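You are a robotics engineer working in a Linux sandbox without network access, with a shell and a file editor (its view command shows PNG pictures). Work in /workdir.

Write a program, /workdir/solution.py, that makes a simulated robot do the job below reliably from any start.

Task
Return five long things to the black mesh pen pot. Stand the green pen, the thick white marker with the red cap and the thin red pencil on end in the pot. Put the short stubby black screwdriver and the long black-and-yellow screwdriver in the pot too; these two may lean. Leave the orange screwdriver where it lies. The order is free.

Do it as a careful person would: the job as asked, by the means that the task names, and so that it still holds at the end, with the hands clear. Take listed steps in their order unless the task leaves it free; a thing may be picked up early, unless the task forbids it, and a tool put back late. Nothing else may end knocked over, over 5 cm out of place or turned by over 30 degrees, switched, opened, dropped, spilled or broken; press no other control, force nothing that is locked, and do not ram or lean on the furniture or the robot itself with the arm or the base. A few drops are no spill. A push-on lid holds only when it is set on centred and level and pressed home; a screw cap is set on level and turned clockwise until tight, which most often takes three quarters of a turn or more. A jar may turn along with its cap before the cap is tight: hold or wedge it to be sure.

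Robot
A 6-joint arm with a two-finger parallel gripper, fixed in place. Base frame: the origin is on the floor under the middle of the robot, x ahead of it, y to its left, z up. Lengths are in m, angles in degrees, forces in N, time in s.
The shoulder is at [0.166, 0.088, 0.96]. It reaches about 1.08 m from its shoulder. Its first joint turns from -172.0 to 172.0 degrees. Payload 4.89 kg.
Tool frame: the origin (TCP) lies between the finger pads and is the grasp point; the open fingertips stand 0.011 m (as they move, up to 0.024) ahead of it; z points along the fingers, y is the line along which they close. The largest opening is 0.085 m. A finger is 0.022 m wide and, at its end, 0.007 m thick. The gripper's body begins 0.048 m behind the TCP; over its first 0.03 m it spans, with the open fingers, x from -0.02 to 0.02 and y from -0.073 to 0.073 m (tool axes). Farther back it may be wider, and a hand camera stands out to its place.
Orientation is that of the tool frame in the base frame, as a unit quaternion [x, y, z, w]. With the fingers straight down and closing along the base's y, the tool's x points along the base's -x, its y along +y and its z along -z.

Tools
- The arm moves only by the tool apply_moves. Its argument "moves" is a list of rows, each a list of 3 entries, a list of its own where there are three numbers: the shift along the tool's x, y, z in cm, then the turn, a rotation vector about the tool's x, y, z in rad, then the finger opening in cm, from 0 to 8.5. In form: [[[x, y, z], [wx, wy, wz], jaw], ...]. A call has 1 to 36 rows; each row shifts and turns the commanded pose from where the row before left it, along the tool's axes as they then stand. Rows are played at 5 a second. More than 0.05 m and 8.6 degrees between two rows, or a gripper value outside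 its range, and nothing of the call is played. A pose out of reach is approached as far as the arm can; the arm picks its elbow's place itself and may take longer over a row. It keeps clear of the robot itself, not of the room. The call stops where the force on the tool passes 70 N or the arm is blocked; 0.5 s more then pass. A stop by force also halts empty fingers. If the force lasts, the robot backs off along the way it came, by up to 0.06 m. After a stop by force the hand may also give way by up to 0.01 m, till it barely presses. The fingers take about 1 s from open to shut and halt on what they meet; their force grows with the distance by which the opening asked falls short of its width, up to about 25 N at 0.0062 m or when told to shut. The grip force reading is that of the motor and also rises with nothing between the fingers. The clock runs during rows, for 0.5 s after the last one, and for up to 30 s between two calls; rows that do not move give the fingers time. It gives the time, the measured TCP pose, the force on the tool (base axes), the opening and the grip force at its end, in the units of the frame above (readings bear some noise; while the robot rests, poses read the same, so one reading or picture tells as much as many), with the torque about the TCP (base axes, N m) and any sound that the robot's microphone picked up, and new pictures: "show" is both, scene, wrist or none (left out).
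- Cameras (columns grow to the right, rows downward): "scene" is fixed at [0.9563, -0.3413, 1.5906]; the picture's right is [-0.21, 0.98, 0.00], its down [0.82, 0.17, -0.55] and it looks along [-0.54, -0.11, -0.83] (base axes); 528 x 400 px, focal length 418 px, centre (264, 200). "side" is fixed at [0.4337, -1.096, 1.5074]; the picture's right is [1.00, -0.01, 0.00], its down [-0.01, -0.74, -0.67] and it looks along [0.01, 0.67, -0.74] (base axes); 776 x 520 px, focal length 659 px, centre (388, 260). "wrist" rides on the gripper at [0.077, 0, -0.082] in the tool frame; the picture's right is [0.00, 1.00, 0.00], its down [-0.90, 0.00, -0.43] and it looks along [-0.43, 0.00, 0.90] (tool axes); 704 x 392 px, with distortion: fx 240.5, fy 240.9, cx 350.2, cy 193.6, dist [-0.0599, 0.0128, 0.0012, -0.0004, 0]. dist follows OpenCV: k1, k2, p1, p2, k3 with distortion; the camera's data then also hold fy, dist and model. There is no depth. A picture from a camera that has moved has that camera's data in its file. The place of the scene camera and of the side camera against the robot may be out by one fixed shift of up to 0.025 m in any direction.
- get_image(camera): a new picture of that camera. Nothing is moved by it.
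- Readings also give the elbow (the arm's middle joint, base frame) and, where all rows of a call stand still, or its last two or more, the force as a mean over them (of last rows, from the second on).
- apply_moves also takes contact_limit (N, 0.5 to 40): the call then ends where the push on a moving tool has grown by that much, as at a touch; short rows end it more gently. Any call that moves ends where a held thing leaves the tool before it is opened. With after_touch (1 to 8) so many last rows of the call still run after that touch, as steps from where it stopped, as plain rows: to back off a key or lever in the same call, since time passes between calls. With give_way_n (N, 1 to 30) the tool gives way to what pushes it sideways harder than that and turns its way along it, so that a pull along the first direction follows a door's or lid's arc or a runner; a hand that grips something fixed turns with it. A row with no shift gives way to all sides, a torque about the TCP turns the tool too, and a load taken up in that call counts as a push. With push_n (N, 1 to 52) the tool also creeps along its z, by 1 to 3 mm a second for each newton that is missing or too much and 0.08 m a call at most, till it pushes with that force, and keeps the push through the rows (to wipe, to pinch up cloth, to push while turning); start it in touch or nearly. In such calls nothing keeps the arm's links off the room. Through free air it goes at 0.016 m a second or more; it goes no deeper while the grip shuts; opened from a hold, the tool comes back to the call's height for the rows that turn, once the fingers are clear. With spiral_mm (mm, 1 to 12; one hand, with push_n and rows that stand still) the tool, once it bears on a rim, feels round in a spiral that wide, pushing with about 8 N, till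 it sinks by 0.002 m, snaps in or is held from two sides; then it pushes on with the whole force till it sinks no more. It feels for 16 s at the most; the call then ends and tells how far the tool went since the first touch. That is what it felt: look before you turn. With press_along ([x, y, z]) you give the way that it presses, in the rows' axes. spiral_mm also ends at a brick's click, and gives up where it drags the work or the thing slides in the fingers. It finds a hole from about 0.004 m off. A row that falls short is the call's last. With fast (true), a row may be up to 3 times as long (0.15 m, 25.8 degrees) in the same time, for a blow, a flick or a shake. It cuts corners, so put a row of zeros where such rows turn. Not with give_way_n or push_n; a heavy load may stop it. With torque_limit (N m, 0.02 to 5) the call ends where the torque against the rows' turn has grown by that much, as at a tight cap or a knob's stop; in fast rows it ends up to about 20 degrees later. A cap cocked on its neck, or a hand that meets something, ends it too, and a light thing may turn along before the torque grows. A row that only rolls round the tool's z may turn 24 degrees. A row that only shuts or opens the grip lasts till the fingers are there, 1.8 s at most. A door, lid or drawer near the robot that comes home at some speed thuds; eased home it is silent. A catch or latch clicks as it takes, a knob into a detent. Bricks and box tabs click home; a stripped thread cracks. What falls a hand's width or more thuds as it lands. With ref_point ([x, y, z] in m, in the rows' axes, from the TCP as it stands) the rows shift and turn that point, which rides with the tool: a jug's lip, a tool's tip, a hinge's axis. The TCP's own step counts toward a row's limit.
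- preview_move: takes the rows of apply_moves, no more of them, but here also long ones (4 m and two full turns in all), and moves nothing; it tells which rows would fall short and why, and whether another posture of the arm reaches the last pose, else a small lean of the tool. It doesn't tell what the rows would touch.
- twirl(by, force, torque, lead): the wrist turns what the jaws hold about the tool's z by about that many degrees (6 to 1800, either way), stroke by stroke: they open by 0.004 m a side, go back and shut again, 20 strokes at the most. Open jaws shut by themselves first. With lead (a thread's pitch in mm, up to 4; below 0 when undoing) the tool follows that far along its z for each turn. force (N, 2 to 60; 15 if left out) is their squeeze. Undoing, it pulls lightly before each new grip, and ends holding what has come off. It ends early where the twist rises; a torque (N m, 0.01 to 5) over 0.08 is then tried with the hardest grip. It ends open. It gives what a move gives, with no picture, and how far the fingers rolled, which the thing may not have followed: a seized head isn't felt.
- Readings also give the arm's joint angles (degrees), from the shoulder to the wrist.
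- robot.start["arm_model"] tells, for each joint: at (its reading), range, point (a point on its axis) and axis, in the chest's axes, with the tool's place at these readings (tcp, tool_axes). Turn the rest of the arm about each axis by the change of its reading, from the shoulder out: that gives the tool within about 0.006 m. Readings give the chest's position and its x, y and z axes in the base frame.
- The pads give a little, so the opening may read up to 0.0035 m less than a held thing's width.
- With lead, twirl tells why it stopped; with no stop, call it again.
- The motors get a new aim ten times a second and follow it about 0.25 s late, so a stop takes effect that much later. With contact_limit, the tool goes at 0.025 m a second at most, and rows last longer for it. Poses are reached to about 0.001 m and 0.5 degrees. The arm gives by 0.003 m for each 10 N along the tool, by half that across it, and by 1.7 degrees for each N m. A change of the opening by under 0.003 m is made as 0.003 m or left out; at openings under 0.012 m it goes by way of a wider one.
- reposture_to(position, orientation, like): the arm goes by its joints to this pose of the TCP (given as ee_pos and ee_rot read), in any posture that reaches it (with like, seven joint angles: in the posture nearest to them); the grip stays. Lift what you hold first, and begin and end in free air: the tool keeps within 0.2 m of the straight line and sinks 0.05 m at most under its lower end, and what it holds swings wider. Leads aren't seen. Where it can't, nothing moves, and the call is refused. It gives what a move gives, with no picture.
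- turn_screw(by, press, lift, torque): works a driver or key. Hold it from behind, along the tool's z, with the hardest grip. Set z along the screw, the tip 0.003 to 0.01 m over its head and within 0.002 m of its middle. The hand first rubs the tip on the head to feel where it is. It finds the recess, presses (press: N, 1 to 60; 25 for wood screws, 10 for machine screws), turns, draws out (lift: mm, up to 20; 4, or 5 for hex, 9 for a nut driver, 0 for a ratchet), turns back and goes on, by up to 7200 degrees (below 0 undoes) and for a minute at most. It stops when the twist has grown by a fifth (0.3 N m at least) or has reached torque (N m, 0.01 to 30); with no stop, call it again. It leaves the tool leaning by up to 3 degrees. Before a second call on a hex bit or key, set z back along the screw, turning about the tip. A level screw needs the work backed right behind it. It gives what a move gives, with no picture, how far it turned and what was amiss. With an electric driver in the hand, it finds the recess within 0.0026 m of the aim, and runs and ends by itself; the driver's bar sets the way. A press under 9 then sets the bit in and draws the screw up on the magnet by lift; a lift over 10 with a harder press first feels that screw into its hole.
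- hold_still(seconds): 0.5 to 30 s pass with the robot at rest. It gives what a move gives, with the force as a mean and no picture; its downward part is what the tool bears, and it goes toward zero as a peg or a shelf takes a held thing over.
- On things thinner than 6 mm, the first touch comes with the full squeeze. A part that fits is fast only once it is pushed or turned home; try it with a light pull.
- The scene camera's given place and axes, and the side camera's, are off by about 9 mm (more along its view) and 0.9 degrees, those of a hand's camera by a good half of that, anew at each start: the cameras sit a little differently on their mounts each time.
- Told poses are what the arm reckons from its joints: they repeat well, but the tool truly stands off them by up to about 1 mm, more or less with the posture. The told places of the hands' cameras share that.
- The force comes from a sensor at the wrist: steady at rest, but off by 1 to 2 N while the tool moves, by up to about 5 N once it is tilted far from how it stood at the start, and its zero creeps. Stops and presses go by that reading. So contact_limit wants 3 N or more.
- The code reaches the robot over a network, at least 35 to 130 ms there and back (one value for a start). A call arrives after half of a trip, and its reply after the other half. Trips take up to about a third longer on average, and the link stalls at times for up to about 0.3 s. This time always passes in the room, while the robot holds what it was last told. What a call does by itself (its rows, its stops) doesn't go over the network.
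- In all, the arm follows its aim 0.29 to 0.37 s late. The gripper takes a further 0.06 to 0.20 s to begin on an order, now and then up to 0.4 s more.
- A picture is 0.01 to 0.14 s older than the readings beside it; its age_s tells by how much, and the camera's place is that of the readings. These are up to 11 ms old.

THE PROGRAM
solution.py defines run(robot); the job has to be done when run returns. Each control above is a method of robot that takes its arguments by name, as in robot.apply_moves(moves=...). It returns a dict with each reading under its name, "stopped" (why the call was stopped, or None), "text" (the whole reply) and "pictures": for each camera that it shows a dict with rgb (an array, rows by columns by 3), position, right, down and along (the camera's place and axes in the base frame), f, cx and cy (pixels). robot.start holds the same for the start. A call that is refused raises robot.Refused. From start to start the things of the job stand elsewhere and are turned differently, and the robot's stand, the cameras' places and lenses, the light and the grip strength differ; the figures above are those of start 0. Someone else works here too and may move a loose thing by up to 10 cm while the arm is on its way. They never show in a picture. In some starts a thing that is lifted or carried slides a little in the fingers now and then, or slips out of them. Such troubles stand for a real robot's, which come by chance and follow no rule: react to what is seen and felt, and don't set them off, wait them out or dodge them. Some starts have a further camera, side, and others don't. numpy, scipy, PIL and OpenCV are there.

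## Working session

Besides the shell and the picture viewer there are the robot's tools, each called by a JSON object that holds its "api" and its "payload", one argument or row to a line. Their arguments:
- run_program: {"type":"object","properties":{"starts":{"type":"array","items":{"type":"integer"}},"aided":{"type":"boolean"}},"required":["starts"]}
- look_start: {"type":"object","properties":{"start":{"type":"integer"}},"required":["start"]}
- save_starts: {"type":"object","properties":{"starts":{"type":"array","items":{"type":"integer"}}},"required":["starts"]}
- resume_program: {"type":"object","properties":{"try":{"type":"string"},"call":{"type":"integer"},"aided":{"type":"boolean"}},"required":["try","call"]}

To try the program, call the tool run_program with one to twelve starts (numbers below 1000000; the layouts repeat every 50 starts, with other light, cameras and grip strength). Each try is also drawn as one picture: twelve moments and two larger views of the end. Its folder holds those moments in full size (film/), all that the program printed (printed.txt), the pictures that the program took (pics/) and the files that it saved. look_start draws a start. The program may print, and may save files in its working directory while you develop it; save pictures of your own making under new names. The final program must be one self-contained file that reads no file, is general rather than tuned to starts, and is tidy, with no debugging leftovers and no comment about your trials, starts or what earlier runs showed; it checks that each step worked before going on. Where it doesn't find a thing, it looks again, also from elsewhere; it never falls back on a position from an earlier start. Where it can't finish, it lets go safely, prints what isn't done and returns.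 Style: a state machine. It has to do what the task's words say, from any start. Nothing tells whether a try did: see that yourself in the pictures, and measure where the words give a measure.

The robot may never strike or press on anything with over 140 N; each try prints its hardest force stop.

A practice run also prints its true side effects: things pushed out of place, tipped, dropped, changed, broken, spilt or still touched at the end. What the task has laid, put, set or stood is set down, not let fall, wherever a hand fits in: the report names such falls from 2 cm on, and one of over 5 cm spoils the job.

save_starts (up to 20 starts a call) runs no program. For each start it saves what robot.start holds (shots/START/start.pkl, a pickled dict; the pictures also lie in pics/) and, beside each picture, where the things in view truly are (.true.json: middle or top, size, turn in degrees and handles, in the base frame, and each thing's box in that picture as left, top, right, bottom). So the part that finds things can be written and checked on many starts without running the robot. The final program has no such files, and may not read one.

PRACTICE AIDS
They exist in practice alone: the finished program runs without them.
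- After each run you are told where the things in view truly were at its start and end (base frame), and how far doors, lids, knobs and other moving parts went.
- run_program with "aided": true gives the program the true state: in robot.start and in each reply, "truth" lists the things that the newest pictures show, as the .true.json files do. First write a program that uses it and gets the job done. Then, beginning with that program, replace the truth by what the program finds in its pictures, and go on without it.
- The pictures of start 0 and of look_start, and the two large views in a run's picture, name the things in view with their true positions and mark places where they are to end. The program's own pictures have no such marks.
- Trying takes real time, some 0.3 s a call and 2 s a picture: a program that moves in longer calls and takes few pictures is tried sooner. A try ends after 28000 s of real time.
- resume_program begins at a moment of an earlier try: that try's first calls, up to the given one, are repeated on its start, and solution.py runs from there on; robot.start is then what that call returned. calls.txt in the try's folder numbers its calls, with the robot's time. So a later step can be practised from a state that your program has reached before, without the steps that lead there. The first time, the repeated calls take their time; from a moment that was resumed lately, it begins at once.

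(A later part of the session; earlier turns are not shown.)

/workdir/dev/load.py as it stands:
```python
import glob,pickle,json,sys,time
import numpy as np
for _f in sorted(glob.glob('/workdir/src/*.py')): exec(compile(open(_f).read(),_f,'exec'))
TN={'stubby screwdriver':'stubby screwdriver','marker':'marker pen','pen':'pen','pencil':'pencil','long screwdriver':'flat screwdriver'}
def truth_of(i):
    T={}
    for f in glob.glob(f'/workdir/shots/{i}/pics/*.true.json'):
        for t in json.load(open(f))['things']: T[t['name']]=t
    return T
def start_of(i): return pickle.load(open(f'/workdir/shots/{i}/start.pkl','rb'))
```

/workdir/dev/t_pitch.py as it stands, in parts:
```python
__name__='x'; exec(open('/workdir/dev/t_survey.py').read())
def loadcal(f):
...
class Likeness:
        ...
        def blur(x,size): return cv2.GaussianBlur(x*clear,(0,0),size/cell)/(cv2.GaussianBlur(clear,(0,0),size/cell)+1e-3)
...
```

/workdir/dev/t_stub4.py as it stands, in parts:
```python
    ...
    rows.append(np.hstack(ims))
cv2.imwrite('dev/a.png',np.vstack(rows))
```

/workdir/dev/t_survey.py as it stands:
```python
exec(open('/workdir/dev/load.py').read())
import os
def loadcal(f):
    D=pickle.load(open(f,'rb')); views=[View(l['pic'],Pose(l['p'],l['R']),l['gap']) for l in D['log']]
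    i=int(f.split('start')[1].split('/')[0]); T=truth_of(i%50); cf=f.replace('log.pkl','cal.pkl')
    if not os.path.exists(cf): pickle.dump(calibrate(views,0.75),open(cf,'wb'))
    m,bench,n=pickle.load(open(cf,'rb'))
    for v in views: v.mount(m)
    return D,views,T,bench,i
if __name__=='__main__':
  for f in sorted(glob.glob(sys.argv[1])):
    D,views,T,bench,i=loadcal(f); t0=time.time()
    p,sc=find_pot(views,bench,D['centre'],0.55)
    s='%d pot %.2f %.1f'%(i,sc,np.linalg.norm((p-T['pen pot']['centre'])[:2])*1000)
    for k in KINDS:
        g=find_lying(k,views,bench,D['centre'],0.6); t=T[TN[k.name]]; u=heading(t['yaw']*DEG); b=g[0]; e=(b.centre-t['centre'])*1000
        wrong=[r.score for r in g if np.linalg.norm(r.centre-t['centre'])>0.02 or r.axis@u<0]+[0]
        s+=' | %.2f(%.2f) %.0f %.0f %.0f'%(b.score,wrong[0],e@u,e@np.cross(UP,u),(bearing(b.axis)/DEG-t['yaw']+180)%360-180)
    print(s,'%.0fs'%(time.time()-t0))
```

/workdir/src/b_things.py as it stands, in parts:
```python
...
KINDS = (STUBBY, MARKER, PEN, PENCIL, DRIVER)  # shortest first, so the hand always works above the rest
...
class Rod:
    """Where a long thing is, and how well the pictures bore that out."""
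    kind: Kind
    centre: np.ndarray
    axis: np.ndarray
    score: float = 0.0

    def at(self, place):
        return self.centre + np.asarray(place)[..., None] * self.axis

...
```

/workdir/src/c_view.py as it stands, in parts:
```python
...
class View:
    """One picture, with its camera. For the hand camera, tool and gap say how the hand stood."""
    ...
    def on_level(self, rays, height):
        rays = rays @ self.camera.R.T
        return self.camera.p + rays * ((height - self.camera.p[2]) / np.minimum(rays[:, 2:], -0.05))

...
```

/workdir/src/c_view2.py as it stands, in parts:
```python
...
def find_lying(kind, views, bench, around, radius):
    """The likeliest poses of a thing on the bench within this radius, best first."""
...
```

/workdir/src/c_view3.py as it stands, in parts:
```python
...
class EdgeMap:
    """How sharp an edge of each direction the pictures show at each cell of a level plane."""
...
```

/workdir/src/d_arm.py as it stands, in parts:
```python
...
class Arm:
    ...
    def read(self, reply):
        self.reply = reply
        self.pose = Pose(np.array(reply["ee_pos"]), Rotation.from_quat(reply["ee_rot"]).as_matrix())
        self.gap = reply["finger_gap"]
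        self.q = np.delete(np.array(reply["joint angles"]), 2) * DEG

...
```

```bash
cd /workdir && cat > dev/t_bare.py <<'EOF'
__name__='x'; exec(open('/workdir/dev/t_survey.py').read())
ims=[]
for i in (0,2,4,9):
    D,views,T,bench,i=loadcal(f'runs/006_start{i}/log.pkl')
    E=EdgeMap(views,D['centre'],0.45,bench); e=E.edges.max(0)
    im=np.repeat(np.clip(e*500,0,255).astype(np.uint8)[...,None],3,2); im[e>0.2]=(0,200,200); im[e>0.3]=(0,0,255); im[E.seen<0.3]=(120,0,0)
    ims.append(im)
cv2.imwrite('dev/a.png',np.vstack([np.hstack(ims[:2]),np.hstack(ims[2:])]))
R=[]
for i in range(40):
    d=start_of(i); T=truth_of(i); row=[]
    for cams in (('scene','side'),('scene',)):
        views=[View(d['pictures'][c]) for c in cams]; aim=views[0].on_level(np.array([[0,0,1.]]),0.75)[0]; pts=[]; bad=0
        for k in KINDS[1:]:
            g=[r for v in views for r in find_lying(k,[v],0.75,aim,0.6)[:1] if r.score>0.5]
            if g: b=max(g,key=lambda r:r.score); pts.append(b.centre); bad+=np.linalg.norm(b.centre-T[TN[k.name]]['centre'])>0.05
        c=(np.min(pts,0)+np.max(pts,0))/2
        row+=[len(pts),bad,max(np.linalg.norm((c-T[n]['centre'])[:2]) for n in list(TN.values())+['pen pot'])]
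    R.append(row)
R=np.array(R); print(R.min(0),R.max(0),R.mean(0))
EOF
python3 dev/t_bare.py
```

```text
Traceback (most recent call last):
  File "/workdir/dev/t_bare.py", line 8, in <module>
    cv2.imwrite('dev/a.png',np.vstack([np.hstack(ims[:2]),np.hstack(ims[2:])]))
                            ~~~~~~~~~^^^^^^^^^^^^^^^^^^^^^^^^^^^^^^^^^^^^^^^^^
ValueError: all the input array dimensions except for the concatenation axis must match exactly, but along dimension 1, the array at index 0 has size 900 and the array at index 1 has size 901
```

View /workdir/dev/a.png

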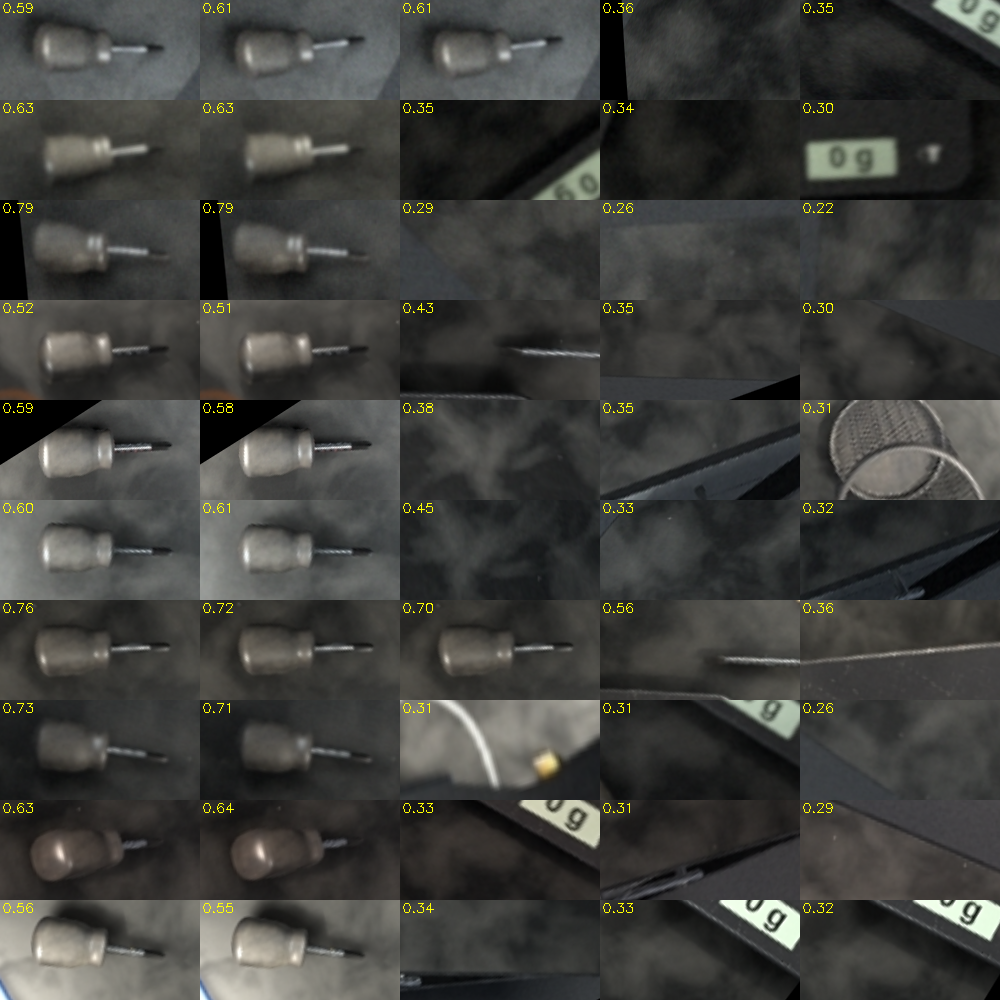

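```bash
cd /workdir && sed -i 's/ims.append(im)/ims.append(im[:450,:450])/' dev/t_bare.py && python3 dev/t_bare.py
```

```text
[3.         0.         0.21644934 3.         0.         0.21631275] [4.         0.         0.50736408 4.         1.         0.49886878] [3.975      0.         0.32416512 3.875      0.025      0.33017885]
```

View /workdir/dev/a.png

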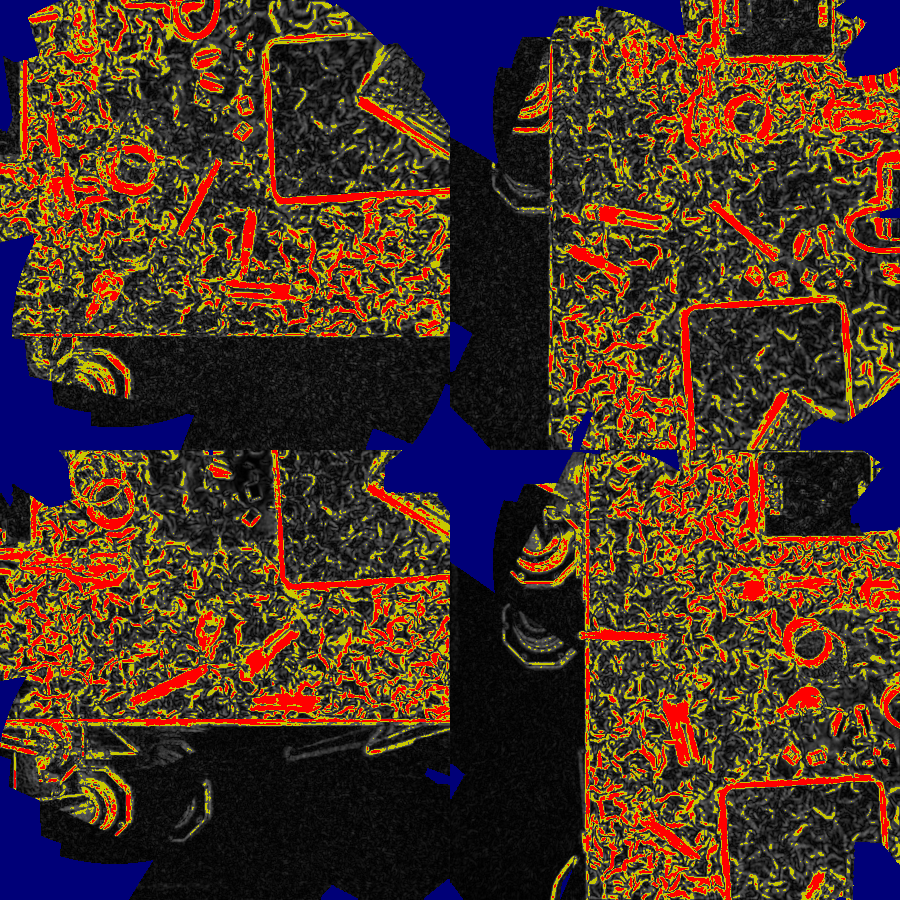

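```bash
cd /workdir && cat > dev/t_bare.py <<'EOF'
__name__='x'; exec(open('/workdir/dev/t_survey.py').read())
ims=[]
for i in (0,2,4,9,5,8):
    D,views,T,bench,i=loadcal(f'runs/006_start{i}/log.pkl')
    E=EdgeMap(views,D['centre'],0.45,bench); e=E.edges.max(0)
    m=cv2.GaussianBlur(np.minimum(e,0.15),(0,0),5)
    im=np.repeat(np.clip(m*1200,0,255).astype(np.uint8)[...,None],3,2); im[m<0.075]=(120,0,0); im[cv2.blur(e,(3,3))>0.42]=(0,200,200); im[cv2.blur(e,(3,3))>0.5]=(0,0,255)
    ims.append(cv2.resize(im[:450,:450],(340,340),interpolation=cv2.INTER_AREA))
cv2.imwrite('dev/a.png',np.vstack([np.hstack(ims[:3]),np.hstack(ims[3:])]))
EOF
python3 dev/t_bare.py
```

```text
(no output)
```

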